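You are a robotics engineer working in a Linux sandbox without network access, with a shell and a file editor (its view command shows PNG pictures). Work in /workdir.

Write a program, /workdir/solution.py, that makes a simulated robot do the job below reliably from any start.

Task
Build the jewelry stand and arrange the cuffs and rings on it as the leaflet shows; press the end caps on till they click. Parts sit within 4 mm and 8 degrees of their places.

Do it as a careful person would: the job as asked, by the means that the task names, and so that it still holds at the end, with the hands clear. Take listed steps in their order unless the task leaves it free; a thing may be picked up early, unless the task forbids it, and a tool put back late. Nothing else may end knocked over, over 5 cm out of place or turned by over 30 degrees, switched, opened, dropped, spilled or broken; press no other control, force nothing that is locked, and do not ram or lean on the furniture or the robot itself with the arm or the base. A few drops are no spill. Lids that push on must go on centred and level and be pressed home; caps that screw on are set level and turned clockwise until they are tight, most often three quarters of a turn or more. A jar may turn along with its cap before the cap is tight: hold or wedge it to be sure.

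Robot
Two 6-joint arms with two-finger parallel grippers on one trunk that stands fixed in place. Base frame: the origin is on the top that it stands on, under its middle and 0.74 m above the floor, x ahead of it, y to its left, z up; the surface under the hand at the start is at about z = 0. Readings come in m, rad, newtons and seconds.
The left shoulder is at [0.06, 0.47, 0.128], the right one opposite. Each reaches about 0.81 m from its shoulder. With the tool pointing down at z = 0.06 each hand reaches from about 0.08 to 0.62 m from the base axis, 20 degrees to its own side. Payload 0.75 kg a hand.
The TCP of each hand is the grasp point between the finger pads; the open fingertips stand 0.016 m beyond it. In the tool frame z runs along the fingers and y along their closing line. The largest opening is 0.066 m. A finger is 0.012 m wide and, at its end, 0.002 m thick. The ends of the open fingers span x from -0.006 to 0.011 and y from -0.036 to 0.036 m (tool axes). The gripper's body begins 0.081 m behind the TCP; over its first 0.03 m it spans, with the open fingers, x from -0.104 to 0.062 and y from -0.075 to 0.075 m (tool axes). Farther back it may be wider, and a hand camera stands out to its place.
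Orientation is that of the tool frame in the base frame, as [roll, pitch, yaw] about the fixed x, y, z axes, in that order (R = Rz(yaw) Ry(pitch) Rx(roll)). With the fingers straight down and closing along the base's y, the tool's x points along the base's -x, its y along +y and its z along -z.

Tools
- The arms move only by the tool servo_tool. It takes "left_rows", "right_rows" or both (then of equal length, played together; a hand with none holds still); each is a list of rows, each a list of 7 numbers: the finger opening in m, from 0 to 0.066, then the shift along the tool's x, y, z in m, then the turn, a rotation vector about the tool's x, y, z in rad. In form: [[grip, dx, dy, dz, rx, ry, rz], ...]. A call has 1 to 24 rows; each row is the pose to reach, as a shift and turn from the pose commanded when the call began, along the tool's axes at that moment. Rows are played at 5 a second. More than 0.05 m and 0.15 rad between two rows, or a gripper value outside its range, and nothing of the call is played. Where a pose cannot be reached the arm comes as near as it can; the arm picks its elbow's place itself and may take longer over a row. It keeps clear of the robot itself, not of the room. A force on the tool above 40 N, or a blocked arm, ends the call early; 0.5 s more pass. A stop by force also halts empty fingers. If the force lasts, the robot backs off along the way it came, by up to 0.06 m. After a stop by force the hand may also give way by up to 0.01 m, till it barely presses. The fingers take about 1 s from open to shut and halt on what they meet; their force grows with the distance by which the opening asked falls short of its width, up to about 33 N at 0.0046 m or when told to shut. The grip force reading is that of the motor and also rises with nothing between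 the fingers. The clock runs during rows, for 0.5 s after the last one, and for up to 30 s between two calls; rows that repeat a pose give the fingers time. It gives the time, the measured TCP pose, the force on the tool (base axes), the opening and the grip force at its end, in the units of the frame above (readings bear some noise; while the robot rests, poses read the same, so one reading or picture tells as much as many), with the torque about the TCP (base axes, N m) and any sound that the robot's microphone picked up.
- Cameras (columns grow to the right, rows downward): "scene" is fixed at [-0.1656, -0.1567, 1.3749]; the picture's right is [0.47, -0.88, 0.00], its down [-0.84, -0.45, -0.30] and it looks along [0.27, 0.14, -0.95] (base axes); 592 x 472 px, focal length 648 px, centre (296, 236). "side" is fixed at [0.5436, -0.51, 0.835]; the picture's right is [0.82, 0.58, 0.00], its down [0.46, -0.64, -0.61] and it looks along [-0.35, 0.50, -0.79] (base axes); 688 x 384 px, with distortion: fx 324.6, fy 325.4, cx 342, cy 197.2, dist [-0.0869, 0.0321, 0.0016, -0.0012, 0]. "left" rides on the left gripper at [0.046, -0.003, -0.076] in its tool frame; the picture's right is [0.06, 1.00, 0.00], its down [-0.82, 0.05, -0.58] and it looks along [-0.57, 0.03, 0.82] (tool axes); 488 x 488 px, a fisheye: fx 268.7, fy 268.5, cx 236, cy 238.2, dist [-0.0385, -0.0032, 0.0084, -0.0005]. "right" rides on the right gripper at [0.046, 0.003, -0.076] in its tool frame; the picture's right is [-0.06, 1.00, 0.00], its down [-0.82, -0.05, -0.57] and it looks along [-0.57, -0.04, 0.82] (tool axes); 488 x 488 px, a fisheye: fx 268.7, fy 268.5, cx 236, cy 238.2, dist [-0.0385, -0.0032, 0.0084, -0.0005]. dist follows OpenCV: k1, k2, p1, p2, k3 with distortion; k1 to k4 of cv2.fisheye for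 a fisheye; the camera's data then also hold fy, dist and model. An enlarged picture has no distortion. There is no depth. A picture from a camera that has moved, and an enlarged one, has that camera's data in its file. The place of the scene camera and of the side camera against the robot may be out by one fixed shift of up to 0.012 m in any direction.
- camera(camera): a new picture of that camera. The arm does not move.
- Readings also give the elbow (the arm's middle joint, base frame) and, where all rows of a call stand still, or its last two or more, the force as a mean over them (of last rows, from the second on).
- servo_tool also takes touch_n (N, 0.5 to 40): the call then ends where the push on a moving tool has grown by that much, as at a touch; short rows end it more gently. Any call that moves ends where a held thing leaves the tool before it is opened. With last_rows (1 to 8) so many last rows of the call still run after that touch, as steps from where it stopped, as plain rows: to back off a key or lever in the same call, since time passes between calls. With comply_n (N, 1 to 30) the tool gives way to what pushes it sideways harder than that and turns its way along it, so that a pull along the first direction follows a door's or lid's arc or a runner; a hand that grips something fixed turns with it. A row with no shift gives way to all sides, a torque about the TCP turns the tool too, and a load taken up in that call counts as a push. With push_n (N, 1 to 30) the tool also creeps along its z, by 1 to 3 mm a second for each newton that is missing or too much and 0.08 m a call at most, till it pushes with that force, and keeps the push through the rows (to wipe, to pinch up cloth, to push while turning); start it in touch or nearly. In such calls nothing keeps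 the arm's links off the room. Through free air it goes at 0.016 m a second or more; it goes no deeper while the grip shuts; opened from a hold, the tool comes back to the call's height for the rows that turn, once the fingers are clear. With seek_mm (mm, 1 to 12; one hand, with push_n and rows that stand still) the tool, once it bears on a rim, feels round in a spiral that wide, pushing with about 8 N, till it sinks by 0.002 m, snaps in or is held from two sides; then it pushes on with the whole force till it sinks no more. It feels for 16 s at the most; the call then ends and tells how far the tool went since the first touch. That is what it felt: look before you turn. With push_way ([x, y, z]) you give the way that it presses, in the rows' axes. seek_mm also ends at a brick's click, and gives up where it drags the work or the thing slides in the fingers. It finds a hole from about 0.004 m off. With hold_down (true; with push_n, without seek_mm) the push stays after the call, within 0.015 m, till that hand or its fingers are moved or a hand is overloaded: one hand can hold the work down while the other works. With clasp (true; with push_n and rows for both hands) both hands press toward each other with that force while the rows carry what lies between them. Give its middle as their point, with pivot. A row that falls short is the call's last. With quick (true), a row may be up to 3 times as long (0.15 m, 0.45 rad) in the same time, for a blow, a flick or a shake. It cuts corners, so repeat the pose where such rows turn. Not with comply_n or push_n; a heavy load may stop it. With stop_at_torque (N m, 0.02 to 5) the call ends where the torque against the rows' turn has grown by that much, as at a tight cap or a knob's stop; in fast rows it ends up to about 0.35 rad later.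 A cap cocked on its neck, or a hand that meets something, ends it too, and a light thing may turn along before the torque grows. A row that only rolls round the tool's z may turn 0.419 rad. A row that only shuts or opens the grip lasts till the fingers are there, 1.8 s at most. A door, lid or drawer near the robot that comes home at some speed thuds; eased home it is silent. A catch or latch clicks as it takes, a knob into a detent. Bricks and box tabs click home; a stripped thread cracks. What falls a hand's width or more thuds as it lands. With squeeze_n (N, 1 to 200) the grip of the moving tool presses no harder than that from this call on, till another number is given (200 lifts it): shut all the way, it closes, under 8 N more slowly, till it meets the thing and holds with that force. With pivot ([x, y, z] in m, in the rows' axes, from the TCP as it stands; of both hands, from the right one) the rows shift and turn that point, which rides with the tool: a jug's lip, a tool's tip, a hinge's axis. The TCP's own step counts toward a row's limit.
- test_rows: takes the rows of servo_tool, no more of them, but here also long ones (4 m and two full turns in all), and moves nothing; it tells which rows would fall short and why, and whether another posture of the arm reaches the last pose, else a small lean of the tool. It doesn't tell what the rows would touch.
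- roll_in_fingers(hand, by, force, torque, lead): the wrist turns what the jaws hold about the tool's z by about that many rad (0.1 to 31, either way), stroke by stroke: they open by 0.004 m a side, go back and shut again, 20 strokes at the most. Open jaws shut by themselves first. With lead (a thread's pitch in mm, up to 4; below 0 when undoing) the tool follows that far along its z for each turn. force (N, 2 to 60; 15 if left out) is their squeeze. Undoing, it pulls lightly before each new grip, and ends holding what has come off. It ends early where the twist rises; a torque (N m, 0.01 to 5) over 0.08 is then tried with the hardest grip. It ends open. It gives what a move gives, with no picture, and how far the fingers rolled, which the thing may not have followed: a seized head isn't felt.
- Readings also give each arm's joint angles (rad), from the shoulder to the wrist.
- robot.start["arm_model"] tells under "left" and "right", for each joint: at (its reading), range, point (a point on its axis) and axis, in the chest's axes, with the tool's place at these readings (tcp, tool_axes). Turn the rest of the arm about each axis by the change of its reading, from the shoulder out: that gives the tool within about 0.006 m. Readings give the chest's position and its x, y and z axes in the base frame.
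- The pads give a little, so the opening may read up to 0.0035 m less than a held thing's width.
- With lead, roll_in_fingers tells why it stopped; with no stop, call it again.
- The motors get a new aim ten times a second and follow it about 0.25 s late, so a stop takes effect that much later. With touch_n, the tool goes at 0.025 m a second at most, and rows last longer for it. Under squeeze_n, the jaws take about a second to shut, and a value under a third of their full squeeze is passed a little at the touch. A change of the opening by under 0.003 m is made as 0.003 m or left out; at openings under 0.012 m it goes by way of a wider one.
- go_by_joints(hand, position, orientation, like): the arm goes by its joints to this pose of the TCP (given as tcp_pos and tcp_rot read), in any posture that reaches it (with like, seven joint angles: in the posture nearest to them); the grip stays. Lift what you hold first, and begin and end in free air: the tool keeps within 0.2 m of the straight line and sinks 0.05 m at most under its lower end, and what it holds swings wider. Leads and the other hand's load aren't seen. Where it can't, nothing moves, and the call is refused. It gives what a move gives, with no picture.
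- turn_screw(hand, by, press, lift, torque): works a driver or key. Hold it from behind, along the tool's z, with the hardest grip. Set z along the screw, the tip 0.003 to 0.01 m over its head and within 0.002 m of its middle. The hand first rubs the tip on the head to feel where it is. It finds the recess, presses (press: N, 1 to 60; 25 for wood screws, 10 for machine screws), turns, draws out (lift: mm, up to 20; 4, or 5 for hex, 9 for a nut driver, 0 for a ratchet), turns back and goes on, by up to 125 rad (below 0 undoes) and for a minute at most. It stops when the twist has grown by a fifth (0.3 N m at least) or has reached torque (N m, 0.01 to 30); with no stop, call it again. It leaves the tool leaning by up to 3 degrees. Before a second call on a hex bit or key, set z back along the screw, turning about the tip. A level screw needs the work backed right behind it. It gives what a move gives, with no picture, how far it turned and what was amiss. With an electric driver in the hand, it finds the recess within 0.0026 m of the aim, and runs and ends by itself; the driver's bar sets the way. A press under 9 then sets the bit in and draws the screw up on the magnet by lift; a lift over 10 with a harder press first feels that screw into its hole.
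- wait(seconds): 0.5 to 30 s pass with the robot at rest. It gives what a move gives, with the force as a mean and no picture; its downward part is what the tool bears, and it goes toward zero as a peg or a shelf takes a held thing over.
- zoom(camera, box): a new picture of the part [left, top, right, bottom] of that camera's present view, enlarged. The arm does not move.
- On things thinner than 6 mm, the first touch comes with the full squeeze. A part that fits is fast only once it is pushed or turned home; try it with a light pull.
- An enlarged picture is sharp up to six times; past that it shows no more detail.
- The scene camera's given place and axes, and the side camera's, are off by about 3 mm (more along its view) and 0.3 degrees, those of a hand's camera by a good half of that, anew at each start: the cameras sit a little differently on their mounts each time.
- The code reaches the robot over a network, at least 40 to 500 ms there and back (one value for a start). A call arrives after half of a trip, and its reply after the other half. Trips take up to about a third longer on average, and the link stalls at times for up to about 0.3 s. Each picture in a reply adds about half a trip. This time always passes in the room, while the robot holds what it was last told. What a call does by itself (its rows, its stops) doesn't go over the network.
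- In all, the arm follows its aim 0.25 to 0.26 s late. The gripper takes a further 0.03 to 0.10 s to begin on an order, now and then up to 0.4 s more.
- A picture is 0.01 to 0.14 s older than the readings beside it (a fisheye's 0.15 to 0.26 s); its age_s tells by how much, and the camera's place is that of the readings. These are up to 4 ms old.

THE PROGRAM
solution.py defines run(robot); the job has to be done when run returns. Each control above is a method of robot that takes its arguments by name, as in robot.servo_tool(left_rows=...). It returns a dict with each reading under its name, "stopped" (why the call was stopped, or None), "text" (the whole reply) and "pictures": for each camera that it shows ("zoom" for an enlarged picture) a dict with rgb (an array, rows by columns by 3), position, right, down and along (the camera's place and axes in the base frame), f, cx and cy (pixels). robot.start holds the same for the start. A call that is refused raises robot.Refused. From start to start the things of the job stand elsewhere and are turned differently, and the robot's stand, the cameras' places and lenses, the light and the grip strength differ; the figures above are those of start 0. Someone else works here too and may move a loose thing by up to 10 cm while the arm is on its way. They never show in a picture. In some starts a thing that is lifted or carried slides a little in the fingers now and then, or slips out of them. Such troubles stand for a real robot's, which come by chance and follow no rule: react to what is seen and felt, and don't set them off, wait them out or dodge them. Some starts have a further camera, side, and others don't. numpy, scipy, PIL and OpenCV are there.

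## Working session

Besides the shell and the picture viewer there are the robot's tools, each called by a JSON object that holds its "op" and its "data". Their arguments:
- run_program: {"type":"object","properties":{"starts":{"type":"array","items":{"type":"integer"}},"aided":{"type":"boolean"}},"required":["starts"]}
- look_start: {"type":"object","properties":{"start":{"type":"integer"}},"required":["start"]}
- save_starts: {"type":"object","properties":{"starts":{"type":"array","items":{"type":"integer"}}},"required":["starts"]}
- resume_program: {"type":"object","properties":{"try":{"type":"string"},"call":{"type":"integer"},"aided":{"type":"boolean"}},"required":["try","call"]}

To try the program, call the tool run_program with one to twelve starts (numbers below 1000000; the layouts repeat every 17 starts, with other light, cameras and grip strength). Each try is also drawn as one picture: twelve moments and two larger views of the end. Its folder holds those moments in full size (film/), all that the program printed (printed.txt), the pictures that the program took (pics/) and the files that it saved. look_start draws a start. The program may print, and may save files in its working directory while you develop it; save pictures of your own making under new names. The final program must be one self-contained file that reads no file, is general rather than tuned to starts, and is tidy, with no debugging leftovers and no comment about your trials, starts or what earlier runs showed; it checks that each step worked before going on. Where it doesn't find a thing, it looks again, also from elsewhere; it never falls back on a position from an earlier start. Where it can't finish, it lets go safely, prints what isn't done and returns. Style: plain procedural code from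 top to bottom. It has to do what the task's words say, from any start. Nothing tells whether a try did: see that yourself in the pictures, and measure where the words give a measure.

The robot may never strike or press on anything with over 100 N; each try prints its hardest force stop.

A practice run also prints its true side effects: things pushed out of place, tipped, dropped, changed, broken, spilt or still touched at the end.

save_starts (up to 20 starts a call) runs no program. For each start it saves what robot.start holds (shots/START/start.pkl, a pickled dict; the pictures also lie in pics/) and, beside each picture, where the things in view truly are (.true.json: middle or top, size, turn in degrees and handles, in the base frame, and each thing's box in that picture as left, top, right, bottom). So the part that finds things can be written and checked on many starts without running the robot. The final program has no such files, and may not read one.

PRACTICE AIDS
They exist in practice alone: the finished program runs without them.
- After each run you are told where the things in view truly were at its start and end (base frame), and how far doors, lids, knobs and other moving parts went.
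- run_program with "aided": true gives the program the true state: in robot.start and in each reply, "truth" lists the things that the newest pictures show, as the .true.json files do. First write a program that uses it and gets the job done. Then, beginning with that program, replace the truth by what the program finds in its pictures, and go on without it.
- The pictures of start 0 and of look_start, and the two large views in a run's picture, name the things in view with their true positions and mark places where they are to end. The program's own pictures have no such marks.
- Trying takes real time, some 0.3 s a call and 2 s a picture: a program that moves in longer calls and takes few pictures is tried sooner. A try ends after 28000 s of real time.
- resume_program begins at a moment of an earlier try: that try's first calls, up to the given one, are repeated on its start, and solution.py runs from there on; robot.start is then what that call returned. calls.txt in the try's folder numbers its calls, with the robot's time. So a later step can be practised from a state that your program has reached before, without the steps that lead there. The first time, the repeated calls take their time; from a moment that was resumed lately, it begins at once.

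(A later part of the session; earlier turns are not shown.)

```bash
cd /workdir && cat src/g_job.py
```

```text
# ---------------------------------------------------------------------------------------- the job

# How far a held part may be from where it is expected: squared up by the pads, after a slide, or askew.
IN_HAND = spread((0.7, 0.05, 0.7), (0.05, 1, 0.05)), spread((6, 0.05, 6), (0.05, 12, 0.05)), spread((3, 1, 3), 6)


def sight(arm, part):
    """Measures a part that lies under the hand; forgets it if it isn't there."""
    view, blockers = look(arm, part), blockers_of(arm["cell"]["parts"], part)
    results = [refit(view, part, part["pose"], LEVEL, blockers)]
    if np.ptp(ground_height(apply(part["pose"], part["shape"]["points"] * 1.2))) > 0:
        results += fits_lying(view, part, part["pose"], blockers)
    results.append(refit(view, part, part["pose"], LOOSE, blockers))
    scores = [result["support"] for result in results]
    best = results[np.argmax(scores - np.r_[0, np.full(len(scores) - 2, 0.03), 0.15])]
    if best["support"] < 0.45 or best["weakest"] < 0.2:
        part["ruled out"].append(part["pose"][:3, 3])
        forget(part)
        raise Setback(f"the {part['name']} isn't where it was")
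    part["pose"] = best["pose"]
    return view


def follow(view, part, blockers):
    """Renews the pose of a part that is in its seat, if the view shows it well."""
    result = refit(view, part, part["pose"], SEATED, blockers)
    if result["weakest"] > 0.4 and result["length"] > 2 * part["shape"]["radius"]:
        part["pose"] = result["pose"]


def take(move):
    """Comes down on a part, grips it and lifts it."""
    arm, part = move["arm"], move["part"]
    grasp = inv(part["pose"]) @ move["take"]
    height = clearing_height(part, part["pose"], move["take"])
    arm["grip"] = min(move["width"] + MARGIN, WIDE_OPEN)
    travel(arm, joints_for(arm, raised(move["take"], height + HOVER)))
    sight(arm, part)
    align(arm, raised(part["pose"] @ grasp, height), TIPS, 1.2 * MM, 2 * MM)
    sight(arm, part)
    align(arm, raised(part["pose"] @ grasp, height), TIPS, 0.8 * MM, 2 * MM)
    glide(arm, raised(part["pose"] @ grasp, 3 * MM))
    align(arm, part["pose"] @ grasp, TIPS, 0.9 * MM, 0.6 * MM)
    offset = step_to(np.eye(4), inv(true_tool(arm)) @ part["pose"] @ grasp)
    part["in hand"] = moved(np.eye(4), offset * [1, 0, 1, 0, 1, 0]) @ inv(grasp)
    set_grip(arm, 0)
    forget(part)
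    if not -5 * MM < arm["opening"] - move["width"] < 3 * MM:
        raise Setback(f"the fingers missed the {part['name']}")
    arm.update(held=part, move=move)
    glide(arm, raised(true_tool(arm), height + HOVER), learn=False)


def sight_in_hand(arm, view):
    """Measures how the part sits in the fingers."""
    part, turn = arm["held"], np.kron(np.eye(2), view["tool"][:3, :3])
    results = [fit(view, part["shape"], view["tool"] @ part["in hand"],
                   turn @ carried(slack, part["in hand"][:3, 3] - TIPS) @ turn.T, blockers_of(arm["cell"]["parts"]))
               for slack in IN_HAND]
    best = results[np.argmax([result["support"] for result in results] - np.array([0, 0.05, 0.15]))]
    if best["support"] < 0.4:
        raise Setback(f"the {part['name']} isn't seen in the hand")
    part["in hand"] = inv(view["tool"]) @ best["pose"]


def aim(arm, target, near, view):
    """Measures what the held part goes onto; gives the tool's pose that puts the one on the other."""
    part, parts, goal = arm["held"], arm["cell"]["parts"], target["pose"].copy()
    for seat in target["parents"]:
        parent = seat["part"]
        follow(view, parent, [*blockers_of(parts, parent), (part["shape"], view["tool"] @ part["in hand"])])
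        shift = nearest_alike(parent, parent["pose"], seat["pose"]) @ inv(seat["pose"])
        point = np.r_[seat["pose"][:2, 3], goal[2, 3]]
        goal[:2, 3] += (apply(shift, point) - point)[:2] / len(target["parents"])
        if part["kind"] == "cap":
            goal[:3, :3] = rot(2, np.arctan2(shift[1, 0], shift[0, 0])) @ goal[:3, :3]
    return nearest_alike(part, goal, near @ part["in hand"]) @ inv(part["in hand"])


def lower(arm, T, entry):
    """Lowers the tool onto T in small steps till it is held up; gives its height over T."""
    wanted = height = true_tool(arm)[2, 3] - T[2, 3]
    while wanted > -3 * MM:
        step = 2.5 * MM if wanted > entry - 5 * MM else np.clip(wanted - MM, 2.5 * MM, 12 * MM)
        wanted, before = wanted - step, height
        glide(arm, raised(T, wanted), learn=wanted > entry + MM)
        height = true_tool(arm)[2, 3] - T[2, 3]
        if height > wanted + 3.5 * MM and before - height < 0.5 * step:
            break
    return height


def press_home(arm, cap):
    """Sets the shut fingertips on a cap and pushes straight down, harder and harder, till it clicks."""
    top = apply(cap["pose"], Z * 7 * MM)
    outward = np.arctan2(*(top - arm["shoulder"][:3, 3])[1::-1])
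    tilts = np.arange(0, 50, 5) * DEG
    R = rot(2, outward) @ rot(1, -tilts) @ DOWN
    tip = np.array([-1.5, 0, 15.35]) * MM
    T = pose(top - R @ tip, R)
    T = T[(strain(joints_for(arm, raised(T, HOVER))) + (tilts / (30 * DEG)) ** 2).argmin()]
    arm["grip"] = 0.0
    travel(arm, joints_for(arm, raised(T, HOVER)))
    look(arm)
    align(arm, raised(T, 4 * MM), tip, 0.8 * MM, 1.5 * MM)
    lower(arm, T, 0)
    start = arm["q"]
    axes, points, tool = chain(start + arm["errors"][6:12])
    give = dot(axes, np.cross(apply(tool, tip) - points, -Z)) / STIFFNESS
    correction = np.zeros(6)
    for push in np.arange(4, 34, 2.5):
        if arm["clicked"]:
            break
        play(arm, [at_rest(arm, start) + give * push + correction] * 2)
        correction = correction + 0.7 * (start - arm["q"]) * [1, 0.3, 0.3, 1, 1, 1]
    play(arm, np.linspace(arm["command"], at_rest(arm, arm["q"]), 4)[1:])
    glide(arm, raised(T, HOVER), learn=False)
    set_grip(arm, WIDE_OPEN)


def let_go(arm):
    """Opens the fingers a little and lifts them clear of the part."""
    part, tool = arm["held"], true_tool(arm)
    part.update({"pose": tool @ part["in hand"], "ruled out": []})
    arm["held"] = None
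    set_grip(arm, arm["opening"] + MARGIN + MM)
    glide(arm, raised(tool, clearing_height(part, part["pose"], tool) + HOVER / 2), learn=False)


def set_in(arm, target, T):
    """Lowers the held part into its place; where it lands on a rim, lifts it and tries a little aside."""
    part, entry = arm["held"], target["entry"]
    foot = np.r_[target["pose"][:2, 3], apply(target["pose"], part["shape"]["points"])[:, 2].min()]
    for attempt in range(14):
        if attempt % 3 == 0:
            view = look(arm)
            sight_in_hand(arm, view)
            T = aim(arm, target, T, view)
            align(arm, raised(T, entry + 5 * MM), apply(inv(T), foot), 1.2 * MM, 1.5 * MM)
            T = aim(arm, target, T, look(arm))
        aside = pose(rot(2, 2.4 * attempt) @ Y * 0.7 * MM * np.sqrt(max(attempt - 1, 0)))
        align(arm, raised(aside @ T, entry + 3.5 * MM), apply(inv(T), foot), 0.6 * MM, 1.5 * MM)
        if lower(arm, aside @ T, entry) < max(0.45 * entry if entry < 20 * MM else 0, 3.5 * MM):
            return
        glide(arm, raised(T, entry + 6 * MM + HOVER * (attempt % 3 == 2)), learn=False)
    raise Setback(f"the {part['name']} doesn't go in")


def put(move):
    """Carries the held part to its target, sets it in, lets go and checks how it sits."""
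    arm, part, target = move["arm"], move["part"], move["target"]
    travel(arm, joints_for(arm, raised(move["put"], target["entry"] + 4 * MM + HOVER)))
    arm["clicked"] = False
    set_in(arm, target, move["put"])
    let_go(arm)
    view = sight(arm, part)
    miss = step_to(nearest_alike(part, part["pose"], target["pose"]), target["pose"])
    if not target["seat"] or norm(miss[:3]) > 4 * MM or norm(miss[3:5]) > 8 * DEG:
        return
    for _ in range(3):
        if part["kind"] == "cap" and not arm["clicked"]:
            press_home(arm, part)
            view = sight(arm, part)
    part["seat"], target["part"] = target, part
    for other in arm["cell"]["parts"]:
        if other["seat"] and other is not part:
            follow(view, other, blockers_of(arm["cell"]["parts"], other))


def put_aside(arm):
    """Sets the held part down on a free spot."""
    part, move = arm["held"], arm["move"]
    taking = np.where(move["grasp"], 0, np.inf), np.zeros((len(move["grasp"]), 4, 4))
    move = min((best_move(arm, part, taking, target) for target in resting_places(arm["cell"], part)),
               key=lambda move: move["cost"])
    if not np.isfinite(move["cost"]):
        raise Setback(f"no place to put the {part['name']} down")
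    put(move)


def rise(arm):
    if true_tool(arm)[2, 3] < 0.17:
        drive(arm, np.linspace(arm["q"], lifted(arm["q"], true_tool(arm)[2, 3] + 0.05), 6)[1:], learn=False)


def recover(arm):
    """Gets a hand empty and clear after a setback."""
    note(arm, arm["robot"].wait(seconds=1.5))
    if arm["held"] and arm["opening"] > 5 * MM:
        rise(arm)
        put_aside(arm)
    else:
        arm["held"] = None
        set_grip(arm, max(arm["grip"], arm["opening"] + MARGIN, 20 * MM))
        rise(arm)


def is_filled(seat):
    return seat["part"] is not None and seat["part"]["seat"] is seat


def loose_parts(cell, name):
    return [part for part in cell["parts"] if part["name"] == name and part["pose"] is not None and not part["seat"]]


def fill(cell, seat):
    """Makes one move toward filling a seat."""
    name = seat["name"]
    if not loose_parts(cell, name):
        survey(cell)
    if not loose_parts(cell, name):
        hunt(cell, lambda: loose_parts(cell, name))
    if not loose_parts(cell, name):
        for part in cell["parts"]:
            part["ruled out"] = []
        raise Setback(f"no {name} is in sight")
    move = plan(cell, loose_parts(cell, name), seat)
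    for arm in cell["arms"]:
        if arm is not move["arm"]:
            park(arm)
    take(move)
    put(move)


def set_up(robot):
    """Parks the arms and gives the record of the cell: arms, parts and seats."""
    cell = dict(robot=robot, arms=[], parts=[], seats=[])
    for hand in SHOULDERS:
        arm = {"robot": robot, "cell": cell, "hand": hand, "grip": WIDE_OPEN, "held": None, "sag": np.zeros(6),
               "band": np.ones(6), "errors": np.zeros(24), "doubt": ERRORS, "last look": np.zeros(6)}
        go_by_joints(arm, at_rest(arm, parking(arm)))
        cell["arms"].append(arm)
    grasps = {name: grasps_of(kind) for name, kind in KINDS.items()}
    for name in PARTS:
        colour, kind = name.split()
        cell["parts"].append({**KINDS[kind], "name": name, "kind": kind, "colour": colour, "grasps": grasps[kind],
                              "pose": None, "seat": None, "ruled out": []})
    for name, T, entry, parents in STEPS:
        cell["seats"].append(dict(name=name, pose=T, entry=entry * MM, seat=True, part=None,
                                  parents=[cell["seats"][k] for k in parents]))
    return cell


def run(robot):
    cell = set_up(robot)
    locate_plate(cell)
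    survey(cell)
    for arm in cell["arms"]:
        calibrate(arm)
    hunt(cell, lambda: all(part["pose"] is not None for part in cell["parts"]))
    for seat in cell["seats"]:
        for _ in range(3):
            try:
                fill(cell, seat)
            except Setback as setback:
                print("Setback:", setback)
                for arm in cell["arms"]:
                    recover(arm)
            if is_filled(seat):
                break
        else:
            break
    survey(cell)
    print("Not done:", [seat["name"] for seat in cell["seats"] if not is_filled(seat)])
```

```bash
cd /workdir && cat src/d_arm.py src/e_plan.py
```

```text
# --------------------------------------------------------------------------------------- the arms

class Setback(Exception):
    """A step went wrong in a way that calls for a new look and a new try."""


SHOULDERS = dict(left=at(60, 470, 128), right=at(60, -470, 128))
TRUNK = [solid(0, 0, 15, (50, 15)), solid(-40, 0, 300, (28, 300), rot(1, -8 * DEG)),
         solid(60, 470, 60, (105, 60)), solid(60, -470, 60, (105, 60))]
READING_SIGNS = dict(left=np.array([-1, 1, 1, -1, 1, -1]), right=np.ones(6))
UPPER_ARM, FOREARM, HAND = np.array([0.05955, 0, 0.3]), 0.3, 0.1997
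LOWEST, HIGHEST = np.array([-3.0, -1.7, 0.42, -3.0, 0.14, -3.0]), np.array([3.0, 1.19, 3.05, 3.0, 2.17, 3.0])
WIDE_OPEN = 66 * MM

# How a joint trails its command: by a sag and, against its way, by a band of friction. Both are
# given at no load (rad) and for each N m. STILL is the least change that a reading shows for sure.
SAG = np.array([(0, -2.5, 0, 0, 2, 0), (0, -2.1, -3.2, -8, -8, 0)]) * 1e-3
BAND = np.array([(5.5, 4, 9, 2, 4, 5), (0, 1.1, 0, 0, 0, 0)]) * 1e-3
STILL = np.array([0.7, 0.7, 0.9, 2, 1.5, 3]) * 1e-3
STIFFNESS = np.array([43, 265, 227, 10, 37, 10])

# What parts the true tool from the one that is read: the shoulder's pose, the joints' zeros, their
# give under load, and a rest that holds only near one posture.
USUAL_LOAD = np.array([0, 6, 3.5, 0, 0, 0])
REST = spread(0.9, 0.2)
ERRORS = np.diag(np.r_[np.array([9, 9, 3, 5, 5, 8, 15, 15, 40, 45, 45, 45, 0.1, 2, 15, 20, 20, 10]) ** 2 * 1e-6,
                       np.diag(REST)])

# The hand in the tool's frame: the finger on the +y side when shut, and the body.
FINGER_SLICES = [lattice((back, front, 3 + (z < -5)), (inner, outer, 2), (z, z, 1))
                 for z, back, front, inner, outer in (
                     (15.35, -1.5, 8.2, 0, 2.3), (11, -3, 9, 0.4, 4.3), (5, -5.1, 10.2, 1, 7.2),
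                     (-3, -7.9, 11.8, 1.8, 10.9), (-13, -11.4, 13.7, 2.8, 15.6), (-25, -15.5, 16.1, 4, 21.3),
                     (-40, -20.2, 19.6, 5.5, 26.2), (-60, -25, 26, 7.5, 27), (-75, -21, 21, 7.5, 30))]
FINGER = np.concatenate(FINGER_SLICES[:-1])
FINGER_EDGES = [[(-2.2, 0.2, 13.45), (-19.8, 5.1, -35.3)], [(-0.1, 0, 15.35), (6.7, 0, 15.35)],
                [(8.5, 2.9, 13.85), (14.35, 15.15, -14.85)]]
BODY = np.r_[lattice((-22, 22, 3), (-75, 75, 9), (-111, -78, 2)), lattice((35, 62, 2), (-14, 14, 3), (-100, -66, 2)),
             lattice((-104, -45, 4), (-24, 24, 3), (-150, -81, 3)), lattice((-32, 32, 2), (-35, 35, 3), (-200, -130, 3))]
BALL = np.r_[np.eye(3), -np.eye(3)]
TIPS = np.array([3.3, 0, 15.35]) * MM


def chain(q):
    """The joints' axes, a point on each, and the tool's pose, in the shoulder's frame."""
    R, axes = np.eye(3), []
    for joint, axis in enumerate((2, 1, 1, 2, 1, 2)):
        R = R @ rot(axis, q[..., joint])
        axes.append(R[..., axis])
        if joint == 1:
            elbow = R @ UPPER_ARM
    wrist = elbow + FOREARM * axes[3]
    points = np.stack([0 * elbow, 0 * elbow, elbow, wrist, wrist, wrist], -2)
    return np.stack(axes, -2), points, pose(wrist + HAND * axes[5], R)


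def arm_angles(outward, upward):
    """Shoulder and elbow angles that put the wrist at this place; NaN where it is out of reach."""
    length, offset = norm(UPPER_ARM), np.arctan2(UPPER_ARM[0], UPPER_ARM[2])
    cosine = (outward ** 2 + upward ** 2 - length ** 2 - FOREARM ** 2) / (2 * length * FOREARM)
    bend = np.arccos(np.where(np.abs(cosine) < 1, cosine, np.nan))
    lean = np.arctan2(outward, upward) - np.arctan2(FOREARM * np.sin(bend), length + FOREARM * np.cos(bend))
    return lean - offset, bend + offset


def inverse(T):
    """Joint angles for a tool pose in the shoulder's frame."""
    wrist = T[..., :3, 3] - HAND * T[..., :3, 2]
    waist = np.arctan2(wrist[..., 1], wrist[..., 0])
    shoulder, elbow = arm_angles(np.hypot(wrist[..., 0], wrist[..., 1]), wrist[..., 2])
    R = np.swapaxes(rot(2, waist) @ rot(1, shoulder + elbow), -1, -2) @ T[..., :3, :3]
    return np.stack([waist, shoulder, elbow, np.arctan2(R[..., 1, 2], R[..., 0, 2]),
                     np.arccos(np.clip(R[..., 2, 2], -1, 1)), np.arctan2(R[..., 2, 1], -R[..., 2, 0])], -1)


def loads(q):
    """The torques of the arm's own weight."""
    axes, points, T = chain(q)
    elbow, wrist = points[..., 2, :], points[..., 3, :]
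    masses = (0.8, elbow / 2, 2), (0.7, (elbow + wrist) / 2, 3), (0.8, wrist + T[..., :3, :3] @ [-0.01, 0, 0.08], 6)
    return sum(dot(axes, np.cross(centre[..., None, :] - points, -9.81 * mass * Z)) * (np.arange(6) < joints)
               for mass, centre, joints in masses)


def true_tool(arm, q=None, errors=None):
    """Where the tool truly is at a reading of the joints."""
    q, e = arm["q"] if q is None else q, arm["errors"] if errors is None else errors
    q = q + e[..., 6:12] + e[..., 12:18] * (loads(q) - USUAL_LOAD)
    return moved(moved(arm["shoulder"], e[..., :6]) @ chain(q)[2], e[..., 18:])


def joints_for(arm, T):
    """The reading of the joints at which the tool truly is at T."""
    e = arm["errors"]
    q = inverse(inv(moved(arm["shoulder"], e[:6])) @ moved(T, -e[18:])) - e[6:12]
    return q - e[12:18] * (loads(q) - USUAL_LOAD)


def fingers(opening):
    finger = FINGER + Y * opening / 2
    return finger, finger * [1, -1, 1]


def links(arm, q):
    """Points round the top of the upper arm and the forearm."""
    q = q + arm["errors"][6:12]
    points = chain(q)[1]
    line = points[..., 2:3, :] + np.linspace(0, 1, 5)[:, None] * (points[..., 3:4, :] - points[..., 2:3, :])
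    corner = rot(2, q[..., 0]) @ rot(1, q[..., 1]) @ (UPPER_ARM * Z)
    around = np.concatenate([corner[..., None, :], line], -2)[..., None, :] + 42 * MM * BALL
    return apply(moved(arm["shoulder"], arm["errors"][:6]), around.reshape(q.shape[:-1] + (6 * len(BALL), 3)))


def note(arm, reply):
    """Keeps the readings of a reply."""
    hand = arm["hand"]
    T = pose(reply[hand + "_tcp_pos"], Rotation.from_euler("xyz", reply[hand + "_tcp_rot"]).as_matrix())
    arm.update(q=inverse(inv(SHOULDERS[hand]) @ T), opening=reply[hand + "_opening"])
    arm["clicked"] = arm.get("clicked") or any(sound in reply["text"] for sound in ("snap", "click"))
    return reply


def go_by_joints(arm, q):
    """Moves freely to a command of the joints; after it, the commanded pose is known for sure."""
    T = SHOULDERS[arm["hand"]] @ chain(q)[2]
    note(arm, arm["robot"].go_by_joints(hand=arm["hand"], position=T[:3, 3].tolist(),
                                        orientation=Rotation.from_matrix(T[:3, :3]).as_euler("xyz").tolist(),
                                        like=np.insert(q * READING_SIGNS[arm["hand"]], 2, 0).tolist()))
    arm.update(command=q, adrift=False)


def in_rows(corners, shift, turn):
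    """Joint angles along a path of corners, so close that the tool keeps to these steps."""
    rows = []
    for a, b in zip(corners[:-1], corners[1:]):
        T = chain(np.linspace(a, b, 5))[2]
        turns = Rotation.from_matrix(T[1:, :3, :3] @ np.swapaxes(T[:-1, :3, :3], 1, 2)).magnitude()
        count = 4 * max(norm(np.diff(T[:, :3, 3], axis=0), axis=1).max() / shift, turns.max() / turn)
        rows += list(np.linspace(a, b, int(count) + 2)[1:])
    return np.array(rows)


def play(arm, commands):
    """Sends joint commands as rows."""
    commands = in_rows([arm["command"], *commands], 46 * MM, 0.14)
    for batch in np.array_split(commands, 1 + (len(commands) - 1) // 24):
        steps = inv(chain(arm["command"])[2]) @ chain(batch)[2]
        rows = np.c_[np.full(len(batch), arm["grip"]), steps[:, :3, 3], Rotation.from_matrix(steps[:, :3, :3]).as_rotvec()]
        reply = note(arm, arm["robot"].servo_tool(**{arm["hand"] + "_rows": rows.tolist()}))
        arm["command"] = batch[-1]
        if reply["stopped"]:
            arm.update(command=arm["q"], adrift=True)
            raise Setback(f"the {arm['hand']} arm was stopped: {reply['stopped']}")


def set_grip(arm, opening):
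    arm["grip"] = float(np.clip(opening, 0, WIDE_OPEN))
    play(arm, [arm["command"]] * 2)


def at_rest(arm, q):
    """The command that holds the joints at q, in the middle of their bands of friction."""
    return q + SAG[0] + SAG[1] * loads(q) + arm["sag"]


def friction(arm, q):
    return (BAND[0] + BAND[1] * np.abs(loads(q))) * arm["band"]


def drive(arm, path, learn=True):
    """Runs through readings of the joints, one a row, and leads each joint by its sag and friction."""
    if not ((path > LOWEST - 0.03) & (path < HIGHEST + 0.03)).all():
        raise Setback("a pose is out of reach")
    ways = np.clip((path - np.r_[[arm["q"]] * 3, path][:-3]) / STILL, -1, 1)
    leading = at_rest(arm, path) + ways * friction(arm, path)
    play(arm, [*leading, leading[-1], at_rest(arm, path[-1])])
    miss = path[-1] - arm["q"]
    if learn and np.abs(miss).max() > 0.03:
        arm["adrift"] = True
    elif learn:
        arm["sag"] = arm["sag"] + 0.35 * miss
        arm["band"] = np.clip(arm["band"] + 0.2 * miss * ways[-1] / friction(arm, path[-1]), 0.4, 2.5)


def glide(arm, T, learn=True):
    """Moves the tool in a straight line, and eases off at the end."""
    now = true_tool(arm)
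    step = step_to(now, T)
    count = int(max(norm(step[:3]) / (9 * MM), norm(step[3:]) / 0.05)) + 1
    path = joints_for(arm, moved(now, np.sin(np.linspace(0, np.pi / 2, count + 1))[1:, None] * step))
    drive(arm, arm["q"] + (path - arm["q"] + np.pi) % (2 * np.pi) - np.pi, learn)


def align(arm, T, focus, across, upward):
    """Brings the tool to T, till a point that rides with it is within these distances of its place."""
    for _ in range(7):
        miss = apply(true_tool(arm), focus) - apply(T, focus)
        if norm(miss[:2]) < across and abs(miss[2]) < upward and norm(step_to(true_tool(arm), T)[3:]) < DEG:
            break
        glide(arm, T)


# --------------------------------------------------------------------------------------- planning

HOVER, MARGIN = 22 * MM, 9 * MM


def obstacles_of(cell, but=None):
    return cell["fixed"] + [obstacle for part in cell["parts"] if part is not but and part["pose"] is not None
                            for obstacle in hull(part)]


def gaps(arm, q, T, opening, obstacles, load=np.zeros((0, 3))):
    """Least distances of postures from each obstacle; they count for less the farther from the tips."""
    hand = np.concatenate([*fingers(opening), BODY, load])
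    points = np.concatenate([apply(T, hand), links(arm, q)], -2)
    scales = np.r_[1 + np.maximum(TIPS[2] - hand[:, 2], 0) / (70 * MM), np.full(points.shape[-2] - len(hand), 4)]
    squares, result = dot(points, points), []
    for obstacle in obstacles:
        centre, distances = obstacle[0][:3, 3], np.full(points.shape[:-1], np.inf)
        near = squares - 2 * points @ centre + centre @ centre < (norm(obstacle[1]) + 50 * MM) ** 2
        distances[near] = distance(obstacle, points[near])
        result.append((distances / scales).min(-1))
    return np.stack(result, -1)


def strain(q):
    """Cost of a posture: it grows near the joints' limits and as the arm stretches."""
    room = np.nan_to_num(np.minimum(q - LOWEST, HIGHEST - q))
    cost = ((np.array([0.1, 0.1, 0.3, 0.1, 0.2, 0.15]) / np.maximum(room, 1e-6)) ** 2).sum(-1) + 0.1 * q[..., 3] ** 2
    return np.where(room.min(-1) > 0.08, cost, np.inf)


def lifted(q, height, pull=0.0):
    """The posture q with the tool at least at this height over the table, and drawn in by pull."""
    _, points, T = chain(q)
    upward = points[3, 2] + max(0, height - T[2, 3] - SHOULDERS["left"][2, 3])
    outward = min(norm(points[3, :2]) - pull, np.sqrt(max(0.58, norm(points[3])) ** 2 - upward ** 2))
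    shoulder, elbow = arm_angles(outward, upward)
    return np.r_[q[0], shoulder, elbow, q[3], np.clip(q[4] + q[1] + q[2] - shoulder - elbow, 0.25, 2.1), q[5]]


def travel(arm, goal):
    """Goes to a posture by the shortest route that keeps well clear of everything."""
    if arm["adrift"]:
        arm["sag"] = np.zeros(6)
        go_by_joints(arm, at_rest(arm, arm["q"]))
    part = arm["held"]
    load = apply(part["in hand"], part["shape"]["skin"]) if part else np.zeros((0, 3))
    obstacles, routes = [solid(0, 0, 0, (900, 900, 50))] + obstacles_of(arm["cell"], part), []
    for height in (0.0, 0.12, 0.16, 0.2, 0.25, 0.32):
        a, b = lifted(arm["q"], height), lifted(goal, height)
        for pull in (0, 0.07, 0.16):
            corners = np.array([arm["q"], a, lifted((a + b) / 2, height, pull), b, goal])
            if ((corners > LOWEST - 0.03) & (corners < HIGHEST + 0.03)).all():
                path = in_rows(corners, 26 * MM, 0.11)
                gap = gaps(arm, path, true_tool(arm, path), arm["opening"], obstacles, load)
                if gap[:, 1:].min() > 0:
                    routes.append((len(path) + (np.maximum(24 * MM - gap, 0) ** 2).sum() / (7 * MM) ** 2, path))
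    if not routes:
        raise Setback("no free route")
    path = np.r_[[arm["q"]], min(routes, key=lambda route: route[0])[1]]
    last = len(path) - 1
    times = np.unique(np.clip(np.r_[0.3, np.arange(0.8, last - 1), last - 0.9, last - 0.4, last - 0.1, last], 0.1, last))
    drive(arm, np.stack([np.interp(times, np.arange(last + 1), joint) for joint in path.T], 1))


def parking(arm):
    return inverse(pose((0.22, 0, 0.2), DOWN))


def park(arm):
    if np.abs(arm["q"] - parking(arm)).max() > 0.1:
        travel(arm, parking(arm))


def grasps_of(kind):
    """The ways to hold a kind of part: the tool's poses in the part's frame, the widths, and the costs."""
    grasps = []
    for axis, width, height, depths in kind["holds"]:
        for rank, depth in enumerate(depths):
            for pitch in np.arange(-180, 180, 10) * DEG:
                for half in HALF_TURN:
                    R = rot(2, np.pi / 2 * (axis == "x")) @ rot(1, pitch) @ DOWN @ half
                    grasps.append((pose(Z * height * MM - R @ (TIPS - Z * depth * MM), R), width * MM, 0.8 * rank))
    return [np.array(column) for column in zip(*grasps)]


def clearing_height(part, T, tools):
    """How far tools must rise till their tips are above the part at T."""
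    top = apply(T, part["shape"]["points"])[:, 2].max()
    return top + 5 * MM - (tools[..., 2, :3] @ TIPS + tools[..., 2, 3]) + 5 * MM * np.abs(tools[..., 2, 0])


def grasp_costs(arm, part, T, entry, wanted):
    """For each wanted grasp of the part at T: the cost of coming down to it, and the best tool pose."""
    poses, widths, _ = part["grasps"]
    tools = T @ pose(R=part["same"]) @ poses[:, None]
    tilts = np.arccos(np.clip(-tools[..., 2, 2], -1, 1))
    index = np.nonzero(wanted[:, None] & (tilts < 63 * DEG) & (np.abs(tools[..., 2, 1]) < 0.65))
    costs = np.full(tilts.shape, np.inf)
    if len(index[0]):
        heights = np.maximum(clearing_height(part, T, tools[index]), entry + 4 * MM) + HOVER
        stops = raised(tools[index][:, None], heights[:, None] * [0, 0.15, 0.4, 1])
        q = joints_for(arm, stops.reshape(-1, 4, 4)).reshape(-1, 4, 6)
        cost = (strain(q[:, 0]) + strain(q[:, 3])) / 2 + (tilts[index] / (40 * DEG)) ** 2 + 9 * tools[index][:, 2, 1] ** 2
        cost[np.abs(q[:, 0] - q[:, 3]).max(1) > 1] = np.inf
        obstacles = obstacles_of(arm["cell"], part) + hull(part, T)
        for width in np.unique(widths):
            rows = np.flatnonzero((cost < 12) & (widths[index[0]] == width))
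            for batch in np.array_split(rows, 1 + len(rows) // 200):
                gap = gaps(arm, q[batch], stops[batch], min(width + MARGIN, WIDE_OPEN), obstacles).min(1)
                cost[batch] += np.where(gap > 0.5 * MM, (1.6 * MM / gap) ** 2, np.inf).sum(-1)
        costs[index] = np.where(cost < 12, cost, np.inf)
    return costs.min(1), tools[np.arange(len(tools)), costs.argmin(1)]


def best_move(arm, part, taking, target):
    """The cheapest way for an arm to bring a part to a target, given the costs of taking it."""
    putting = grasp_costs(arm, part, target["pose"], target["entry"], np.isfinite(taking[0]))
    costs = taking[0] + putting[0] + part["grasps"][2]
    best = costs.argmin()
    return dict(cost=costs[best], arm=arm, part=part, target=target, take=taking[1][best], put=putting[1][best],
                width=part["grasps"][1][best], grasp=np.arange(len(costs)) == best)


def free_spots(cell, part):
    """Level places with room for the part, those that both arms reach best first."""
    spots = apply(cell["base"], lattice((130, 300, 18), (-250, 250, 51), (0, 0, 1)))
    spots[:, 2] = ground_height(spots) + 8 * MM
    walls = [(T, size * [1, 1, 20]) for T, size in GROUND] + obstacles_of(cell, part)[len(GROUND) + 1:]
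    room = np.min([np.abs(distance(wall, spots)) for wall in walls], 0) - part["shape"]["radius"]
    costs = norm((spots - cell["base"][:3, 3] - [0.2, 0, 0])[:, :2], axis=1) + 4 * np.maximum(35 * MM - room, 0)
    chosen = []
    for spot in spots[np.argsort(costs)]:
        if len(chosen) < 3 and spot[2] < 20 * MM and all(norm(spot - other) > 60 * MM for other in chosen):
            chosen.append(spot)
    return chosen


def resting_places(cell, part):
    """Targets on the table where the part can be put down, in all the ways that it can lie."""
    for spot in free_spots(cell, part):
        for R, turn, _ in sorted(part["lies"], key=lambda lie: -lie[0][2, 2]):
            for heading in np.arange(0, turn, 45) * DEG:
                T = set_down(part["shape"], pose(spot, rot(2, heading) @ R), ground_height(spot))
                yield dict(pose=T, entry=0.0, parents=[], seat=False)


def plan(cell, parts, seat):
    """The next move toward a seat: straight there if that is easy, else to a place where it gets easier."""
    arms, every = cell["arms"], np.ones(len(parts[0]["grasps"][0]), bool)
    takings = [(arm, part, grasp_costs(arm, part, part["pose"], 0, every)) for part in parts for arm in arms]
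    best = min((best_move(*taking, seat) for taking in takings), key=lambda move: move["cost"])
    if best["cost"] > 10:
        _, part, _ = min(takings, key=lambda taking: taking[2][0].min())
        takings = [taking for taking in takings if taking[1] is part]
        puttings = [(arm, part, grasp_costs(arm, part, seat["pose"], seat["entry"], every)) for arm in arms]
        for target in resting_places(cell, part):
            move = min((best_move(*taking, target) for taking in takings), key=lambda move: move["cost"])
            if move["cost"] + 5 < best["cost"]:
                onward = min(best_move(*putting, target)["cost"] for putting in puttings)
                move["cost"] += 2 + min(onward, 40 - 10 * nearest_alike(part, target["pose"], seat["pose"])[2, 2])
                best = min(best, move, key=lambda move: move["cost"])
            if best["cost"] < 13:
                break
    if not np.isfinite(best["cost"]):
        raise Setback(f"no way to take the {parts[0]['name']}")
    return best


def vantages(arm, point, range_):
    """Postures from which the hand's camera sees a point from about this far, all round the tool's axis."""
    outward = np.arctan2(*(point - arm["shoulder"][:3, 3])[1::-1])
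    R = rot(2, outward) @ rot(1, -np.array([5, 20, 35])[:, None] * DEG) @ ROUND[::2] @ DOWN
    T = pose(point - R @ [-0.3 * range_, 0, range_], R).reshape(-1, 4, 4)
    q = joints_for(arm, T)
    q, T = q[strain(q) < 2], T[strain(q) < 2]
    q = q[gaps(arm, q, T, WIDE_OPEN, obstacles_of(arm["cell"])).min(1) > 20 * MM]
    return q[np.argsort(q[:, 5])]
```

```bash
cd /workdir && cat src/f_look.py src/z_debug.py
```

```text
# ---------------------------------------------------------------------------------------- looking

def keep_to_work_area(cell, view):
    """Leaves out what a view shows beyond the free part of the table, and the arms."""
    pixels = np.indices(view["free"][::8, ::8].shape).transpose(1, 2, 0)[..., ::-1] * 8 + 4
    places = onto_level(view, pixels, 15 * MM)
    x, y, _ = np.moveaxis(apply(inv(cell["base"]), places), -1, 0)
    inside = (x > -0.06) & (places[..., 0] < 0.23) & (np.abs(y) < 0.58) & (np.hypot(x, y) > 0.05)
    inside &= np.hypot(x - 0.06, np.abs(y) - 0.47) > 0.125
    inside &= unhidden(places.reshape(-1, 3), view["T"][:3, 3], SCREENS[-1:]).reshape(inside.shape)
    rows, columns = view["free"].shape
    view["free"] &= np.kron(inside, np.ones((8, 8), bool))[:rows, :columns]
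    if view["fisheye"] is None:
        for arm in cell["arms"]:
            cover(view, view["free"], links(arm, arm["q"]))
            cover(view, view["free"], apply(true_tool(arm), np.r_[BODY, FINGER]))


def place_robot(cell, base):
    """Notes where the robot stands, and with that all the obstacles that stay where they are."""
    cell["base"] = base
    for arm in cell["arms"]:
        arm["shoulder"] = base @ SHOULDERS[arm["hand"]]
    cell["fixed"] = [solid(0, 0, -100, (900, 900, 100)), *GROUND, (LEAFLET, np.array([12, 215, 175]) * MM), *WALLS]
    cell["fixed"] += [(base @ T, size) for T, size in TRUNK]


def locate_plate(cell):
    """Finds the plate in the scene camera's picture; that gives the places of camera and robot."""
    picture = cell["robot"].camera(camera="scene")["pictures"]["scene"]
    view = make_view(picture, camera_pose(picture))
    maps, points = edge_maps(np.sqrt(view["rgb"] + 10)), FIXTURE["points"][::3]
    trials = []
    for yaw in (0, -4, 4, -8, 8):
        shifts = lattice((230, 470, 81), (-150, 150, 101), (0, 0, 1))
        T = at(350, 0, 0, yaw)
        bins, _ = edge_bins(view, apply(T, points), FIXTURE["along"][::3] @ T[:3, :3].T)
        pixels = project(view, points @ T[:3, :3].T + shifts[:, None])
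        scores = sum(sample(maps[k], pixels[:, bins == k]).sum(1) for k in np.unique(bins))
        trials.append(fit(view, FIXTURE, pose(shifts[scores.argmax()], T[:3, :3]), spread((5, 5, 9), (0.4, 0.4, 2))))
    best = max(trials, key=lambda trial: trial["support"])
    if best["support"] < 0.3:
        raise Setback("the plate isn't in sight")
    T = best["pose"]
    cell["scene"] = inv(T) @ view["T"]
    place_robot(cell, inv(pose(T[:3, 3] * [1, 1, 0], rot(2, np.arctan2(T[1, 0], T[0, 0])))))


def scene_view(cell):
    """A sharp view of the work area from the scene camera."""
    robot = cell["robot"]
    whole = robot.camera(camera="scene")["pictures"]["scene"]
    view = make_view(whole, cell["scene"])
    keep_to_work_area(cell, view)
    box = np.array(cv2.boundingRect(view["free"]), float)
    size = np.array(view["free"].shape[::-1]) * 0.75 * MM / pixel_size(view, np.zeros(3))
    counts = np.ceil((box[2:] - size) / (0.92 * size)).astype(int) + 1
    zooms = []
    for left in np.linspace(box[0], box[0] + box[2] - size[0], counts[0]):
        for top in np.linspace(box[1], box[1] + box[3] - size[1], counts[1]):
            if view["free"][int(top):int(top + size[1]), int(left):int(left + size[0])].mean() > 0.03:
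                corners = [left, top, left + size[0], top + size[1]]
                zooms.append(robot.zoom(camera="scene", box=[float(c) for c in corners])["pictures"]["zoom"])
    view = stitch(whole, zooms, cell["scene"])
    result = fit(view, FIXTURE, np.eye(4), spread((1.5, 1.5, 4), 0.3), blockers_of(cell["parts"]))
    if result["support"] > 0.3:
        cell["scene"] = view["T"] = inv(result["pose"]) @ view["T"]
    keep_to_work_area(cell, view)
    return view


def forget(part):
    part.update(pose=None, seat=None)


def survey(cell):
    """Parks the arms, checks each known part in the scene camera's picture, and looks for the others."""
    for arm in cell["arms"]:
        park(arm)
    view, parts = scene_view(cell), cell["parts"]
    for part in [part for part in parts if part["pose"] is not None]:
        result = refit(view, part, part["pose"], LYING, blockers_of(parts, part))
        if result["support"] < 0.35 and result["length"] > 2 * part["shape"]["radius"]:
            forget(part)
    search(view, parts, 0.22)


def finger_edges(opening):
    return lines([[(x, side * (y + opening / 2 / MM), z) for x, y, z in path]
                  for path in FINGER_EDGES for side in (1, -1)], 2)


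def hand_picture(arm):
    note(arm, arm["robot"].wait(seconds=0.5))
    return arm["robot"].camera(camera=arm["hand"])["pictures"][arm["hand"]]


def cover_hand(view, tool, opening):
    """Leaves out what the fingers and the gripper's body hide from the hand's camera."""
    for near, far in zip(FINGER_SLICES[:-1], FINGER_SLICES[1:]):
        for side in (1, -1):
            cover(view, view["free"], apply(tool, (np.r_[near, far] + Y * opening / 2) * [1, side, 1]), 5)
    for y in range(-75, 75, 10):
        cover(view, view["free"], apply(tool, lattice((-22, 24, 2), (y, y + 10, 2), (-81, -69, 2))), 5)


def calibrate_mount(arm):
    """Finds the camera's true place on the hand from the fingers in its picture."""
    covariance = spread(1.7, 0.25)
    for opening in (WIDE_OPEN, 40 * MM, 18 * MM):
        set_grip(arm, opening)
        picture = hand_picture(arm)
        arm.setdefault("mount", inv(SHOULDERS[arm["hand"]] @ chain(arm["q"])[2]) @ camera_pose(picture))
        result = fit(make_view(picture, arm["mount"]), finger_edges(arm["opening"]), np.eye(4), covariance)
        if result["support"] > 0.5:
            arm["mount"], covariance = inv(result["pose"]) @ arm["mount"], result["covariance"] + spread(0.3, 0.03)
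    arm["grip"] = WIDE_OPEN


def landmarks(view, centre, parts, blockers):
    """The visible edges of the fixture and of some parts, as one shape with its origin at centre."""
    eye = view["T"][:3, 3]
    edges = [outline(FIXTURE, np.eye(4), eye, blockers)]
    edges += [outline(part["shape"], part["pose"], eye, [other for other in blockers if other[1] is not part["pose"]])
              for part in parts if in_view(view, part["pose"][None, :3, 3])[0]]
    points, along, _ = (np.concatenate(column) for column in zip(*edges))
    near = norm(points - eye, axis=1) < 0.45
    return dict(points=points[near] - centre, along=along[near])


def look(arm, but=None):
    """Takes a picture with the hand's camera, and learns from the landmarks in it where the hand truly is."""
    held, parts, picture = arm["held"], arm["cell"]["parts"], hand_picture(arm)
    keep = np.r_[np.ones(18), np.full(6, np.exp(-norm(arm["q"] - arm["last look"]) / 0.5))]
    errors = arm["errors"] * keep
    doubt = arm["doubt"] * np.outer(keep, keep) + ERRORS * (1 - keep ** 2) + 0.03 * ERRORS * (keep < 1)
    tool = true_tool(arm, errors=errors)
    H = np.array([step_to(tool, T) for T in true_tool(arm, errors=errors + 1e-5 * np.eye(24))]).T / 1e-5
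    view = make_view(picture, tool @ arm["mount"])
    cover_hand(view, tool, arm["opening"])
    blockers = blockers_of(parts) + ([(held["shape"], tool @ held["in hand"])] if held else [])
    marks = landmarks(view, tool[:3, 3], [p for p in parts if p["pose"] is not None and p is not but], blockers)
    prior = H @ doubt @ H.T
    tries = 4 if np.trace(prior[3:, 3:]) > DEG ** 2 else 1
    result = max((fit(view, marks, pose(tool[:3, 3]), prior) for _ in range(tries)), key=lambda r: r["support"])
    view["located"] = result["support"] > 0.4 and result["length"] > 0.1
    if view["located"]:
        seen = pose(tool[:3, 3]) @ inv(result["pose"]) @ tool
        gain = doubt @ H.T @ inv(prior)
        errors = errors + gain @ step_to(tool, seen)
        errors[18:] += step_to(true_tool(arm, errors=errors), seen)
        doubt = doubt - gain @ (prior - result["covariance"]) @ gain.T
        tool = seen
    arm.update({"errors": errors, "doubt": (doubt + doubt.T) / 2, "last look": arm["q"]})
    return dict(view, T=tool @ arm["mount"], tool=tool, doubt=carried(H @ doubt @ H.T, -tool[:3, 3]))


def calibrate(arm):
    """Looks at the plate from several sides, and at the arm's own side of the table."""
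    calibrate_mount(arm)
    side = np.sign(SHOULDERS[arm["hand"]][1, 3])
    located = 0
    for x, y, share in ((-40, 60, 0.5), (-20, 20, 0.1), (-60, 0, 0.9), (-130, 260, 0.5), (-40, 100, 0.3), (0, 60, 0.7)):
        postures = vantages(arm, np.array([x, side * y, 20]) * MM, 0.19)
        if len(postures) and located < 4:
            travel(arm, postures[int(share * len(postures))])
            located += look(arm)["located"]
    park(arm)
    if located < 2:
        raise Setback(f"the {arm['hand']} hand's camera doesn't find the plate")


def hunt(cell, is_found):
    """Looks for missing parts with the hands' cameras, all over the table, till is_found() says so."""
    for arm in cell["arms"]:
        side = np.sign(SHOULDERS[arm["hand"]][1, 3])
        for x, y in ((430, 330), (400, 140), (260, 300), (250, 80), (100, 220), (300, 480)):
            postures = vantages(arm, apply(cell["base"], np.array([x, side * y, 10]) * MM), 0.18)
            if len(postures) and not is_found():
                travel(arm, postures[strain(postures).argmin()])
                view = look(arm)
                keep_to_work_area(cell, view)
                search(view, cell["parts"], 0.33)
        park(arm)


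import time as _time, os as _os, pickle as _pickle, traceback as _tb
np.set_printoptions(precision=1,suppress=True,linewidth=220)
_S=dict(clock=0,truth=None,O=None,n=0,pic=0,ov=None,cell=None,f=None,t0=_time.time())
def _L(*a):
    _S['f'].write('%.0f '%_S['clock']+' '.join(str(x) for x in a)+'\n'); _S['f'].flush()
class _Spy:
    def __init__(s,r): s._r=r; s.Refused=r.Refused; s.start=r.start
    def __getattr__(s,n):
        f=getattr(s._r,n)
        def g(*a,**k):
            r=f(*a,**k); _S['clock']=r.get('clock',_S['clock']); _S['n']+=1; _S['r']=r
            if r.get('truth'): _S['truth']=r['truth']
            odd=[l for l in r['text'].split('\n') if l and not l.startswith(('clock','left_','right_','chest','left joints','right joints')) and n not in('camera','zoom')]
            if odd or r.get('stopped'): _L('   REPLY',_S['n'],r.get('stopped'),odd)
            return r
        return g
def _things(t): return t['things'] if isinstance(t,dict) else t
def _err(part,T):
    if not _S['truth'] or _S['O'] is None or T is None: return ''
    c=apply(T,np.array([0,0,0.004*(part['kind']=='cuff')]))
    cand=[t for t in _things(_S['truth']) if part['kind'] in t['name'].replace('earring','').replace('ring cone','cone') and (part['kind'] not in('cuff','ring') or part['colour'] in t['name'])]
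    if not cand: return 'no truth'
    t=min(cand,key=lambda t:norm(np.array(t['centre'])-_S['O']-c))
    return 'err%s tilt %.0f/%s'%((c-np.array(t['centre'])+_S['O'])*1e3,np.degrees(np.arccos(np.clip(T[2,2],-1,1))),t.get('tilt'))
def _p(T): return 'None' if T is None else '%s%s'%(T[:3,3]*1e3,Rotation.from_matrix(T[:3,:3]).as_euler('xyz',degrees=True).round())
def _wrap(name):
    def deco(w):
        f=globals()[name]; globals()[name]=lambda *a,**k:w(f,*a,**k)
    return deco
def _flush():
    if _S['ov'] is not None: cv2.imwrite('ov/%03d.jpg'%_S['ov'][2],_S['ov'][1][...,::-1],[cv2.IMWRITE_JPEG_QUALITY,88])
    _S['ov']=None
def _draw(view,shape,T,blockers,col):
    k=2 if view['fisheye'] is not None else 1
    if _S['ov'] is None or _S['ov'][0] is not view['rgb']:
        _flush(); im=(255*(view['rgb']/255)**0.7).astype(np.uint8); im[view['free']==0]//=2
        _S['ov']=(view['rgb'],cv2.resize(im,None,fx=k,fy=k,interpolation=cv2.INTER_CUBIC),_S['n'])
    P=outline(shape,T,view['T'][:3,3],blockers)[0]
    for u in (project(view,P[in_view(view,P)])+0.5)*k-0.5 if len(P) else []:
        cv2.circle(_S['ov'][1],tuple(np.rint(u*16).astype(int).tolist()),10,col,-1,cv2.LINE_AA,4)
@_wrap('fit')
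def _(f,view,shape,guess,cov,blockers=()):
    r=f(view,shape,guess,cov,blockers); _S['fit']=r; _S['fits']=_S.get('fits',[])[-9:]+[dict(r,_s=shape)]
    if view['fisheye'] is not None and not _S.get('searching'): _draw(view,shape,r['pose'],blockers,(0,255,0) if 'planes' in shape else (255,255,0))
    return r
@_wrap('search')
def _(f,view,parts,least):
    new=[p for p in parts if p['pose'] is None]; t=_time.process_time(); _S['searching']=1
    if view['fisheye'] is None and new: _pickle.dump(dict(rgb=view['rgb'].astype(np.uint8),T=view['T'],f=view['f'],centre=view['centre'],free=np.packbits(view['free']),known=[p['pose'] for p in parts],base=_S['cell']['base']),open('view%03d.pkl'%_S['n'],'wb'))
    f(view,parts,least); _S['searching']=0
    _L('search',_S['n'],'%.0fs'%(_time.process_time()-t))
    for p in new: _L('   found',p['name'],_p(p['pose']),'m%.2f'%p.get('merit',0),_err(p,p['pose']))
    _draw(view,FIXTURE,np.eye(4),(),(255,255,0))
    for p in parts:
        if p['pose'] is not None: _draw(view,p['shape'],p['pose'],blockers_of(parts,p),(0,255,0))
    _flush()
@_wrap('set_up')
def _(f,robot):
    _S['cell']=f(robot); return _S['cell']
@_wrap('locate_plate')
def _(f,cell):
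    f(cell); _L('plate',_p(inv(cell['base'])),_S['O'])
@_wrap('calibrate_mount')
def _(f,arm):
    f(arm); _L('mount',_p(arm['mount']),'%.2f'%_S['fit']['support'])
@_wrap('look')
def _(f,arm,but=None):
    v=f(arm,but); r=_S['fit']
    _pickle.dump(dict(png=cv2.imencode('.png',v['rgb'].astype(np.uint8))[1],free=np.packbits(v['free']),**{k:v[k] for k in('T','tool','f','centre','fisheye','doubt')},opening=arm['opening'],hand=arm['hand'],parts=[(p['name'],p['pose']) for p in arm['cell']['parts']],held=arm['held'] and (arm['held']['name'],arm['held']['in hand']),truth=_S['truth'],O=_S['O']),open('ov/%03d.pkl'%_S['n'],'wb'))
    _L('  look',_S['n'],arm['hand'][0],'sup %.2f len %.2f'%(r['support'],r['length']),'' if v['located'] else 'LOST','corr',step_to(pose(v['tool'][:3,3]),r['pose'])[3:]*1e3,(_S.get('pre',v['tool'])[:3,3]-v['tool'][:3,3])*1e3,'rest',arm['errors'][18:]*1e3); return v
@_wrap('play')
def _(f,arm,c):
    r=f(arm,c)
    if 'shoulder' in arm: _S['pre']=true_tool(arm)
    return r
@_wrap('sight')
def _(f,arm,part):
    T=part['pose']; _S['fits']=[]
    try: return f(arm,part)
    finally: _L('  sight',_S['n'],part['name'],' '.join('%.2f/%.2f'%(r['support'],r['weakest']) for r in _S['fits'] if r['length']<8*part['shape']['radius']*4 and 'planes' in r['_s']),'moved',step_to(T,part['pose'] if part['pose'] is not None else T)*np.r_[[1e3]*3,[57.3]*3],_p(part['pose']),_err(part,part['pose']))
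@_wrap('aim')
def _(f,arm,target,near,view):
    part=arm['held']; T=f(arm,target,near,view); k=len(target['parents'])
    _L('  aim',' '.join('%.2f'%r['support'] for r in _S['fits'][len(_S['fits'])-k:]),'goal',step_to(target['pose'],T@part['in hand'])[:3]*1e3,_err(part,true_tool(arm)@part['in hand'])); return T
@_wrap('sight_in_hand')
def _(f,arm,view):
    part=arm['held']; H=part['in hand']
    try: f(arm,view)
    finally: _L('  inhand',_S['n'],' '.join('%.2f'%r['support'] for r in _S['fits'][-3:]),'slid',step_to(H,part['in hand'])*np.r_[[1e3]*3,[57.3]*3],_err(part,true_tool(arm)@part['in hand']))
@_wrap('glide')
def _(f,arm,T,learn=True):
    f(arm,T,learn); e=step_to(T,true_tool(arm))*1e3; _L('      glide',_S['n'],'z%.1f'%(T[2,3]*1e3),'miss',e,'F',np.array(_S['r'][arm['hand']+'_contact_force']),*(['sag',arm['sag']*1e3,'band',arm['band']] if learn else [_err(arm['held'],true_tool(arm)@arm['held']['in hand']) if arm['held'] else '']))
@_wrap('travel')
def _(f,arm,q):
    t=_S['clock']; a=arm['adrift']; f(arm,q); _L('    travel',_S['n'],arm['hand'][0],'%.0fs'%(_S['clock']-t),'q',(q*57.3).round(),'miss',(arm['q']-q)*1e3,'resync' if a else '')
@_wrap('lower')
def _(f,arm,T,entry):
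    h=f(arm,T,entry); p=arm['held']; _L('  lower',_S['n'],'%.1f of %.0f'%(h*1e3,entry*1e3),*([_p(true_tool(arm)@p['in hand']),_err(p,true_tool(arm)@p['in hand'])] if p else [])); return h
@_wrap('set_grip')
def _(f,arm,o):
    f(arm,o); _L('    grip %.1f -> %.1f'%(o*1e3,arm['opening']*1e3),_S['r'][arm['hand']+'_grip_force'])
@_wrap('press_home')
def _(f,arm,cap):
    g=globals()['play']; Q=[]
    def p(arm,c):
        if len(c)==2 and not Q: Q.append((arm['q'],true_tool(arm)))
        g(arm,c)
        if len(c)==2: _L('    press',step_to(Q[0][1],true_tool(arm))[:3]*1e3,(arm['q']-Q[0][0])*1e3,np.array(_S['r'][arm['hand']+'_contact_force']))
    globals()['play']=p
    try: f(arm,cap)
    finally: globals()['play']=g
    _L('  pressed',arm['clicked'])
@_wrap('plan')
def _(f,cell,parts,seat):
    t=_time.process_time(); m=f(cell,parts,seat)
    _L('PLAN',_S['n'],seat['name'],m['arm']['hand'],'cost %.1f'%m['cost'],'direct' if m['target'] is seat else 'VIA '+_p(m['target']['pose']),'w%.0f'%(m['width']*1e3),'tilts %.0f %.0f'%tuple(np.degrees(np.arccos(-m[k][2,2])) for k in('take','put')),'%.1fs'%(_time.process_time()-t)); return m
@_wrap('put')
def _(f,m):
    f(m); _L('PUT',m['part']['name'],'seated' if m['part']['seat'] else 'loose',_p(m['part']['pose']))
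_init=Setback.__init__
def _sb(s,*a): _L('SETBACK',_S['n'],*a); _init(s,*a)
Setback.__init__=_sb
_real_run=run
def run(robot):
    _os.makedirs('ov',exist_ok=True); _S['f']=open('log.txt','w'); t=robot.start.get('truth')
    if t:
        _S['truth']=t; c=[x['centre'] for x in _things(t) if x['name']=='ring cone' and abs(x['centre'][2]-0.047)<0.002]
        for x,y in [(x,y) for x in (.375,.325) for y in (.06,.01,-.04)]:
            if any(abs(k[0]-x-.075)<.003 and min(abs(k[1]-y+.18),abs(k[1]-y+.235))<.002 for k in c): _S['O']=np.array([x,y,0])
    try: _real_run(_Spy(robot))
    except Exception as e: open('crash.txt','w').write(_tb.format_exc()); _L('CRASH',repr(e)); print('CRASH',repr(e))
    finally: _flush(); _L('END calls',_S['n'],'cpu %.0f real %.0f'%(_time.process_time(),_time.time()-_S['t0']))
```

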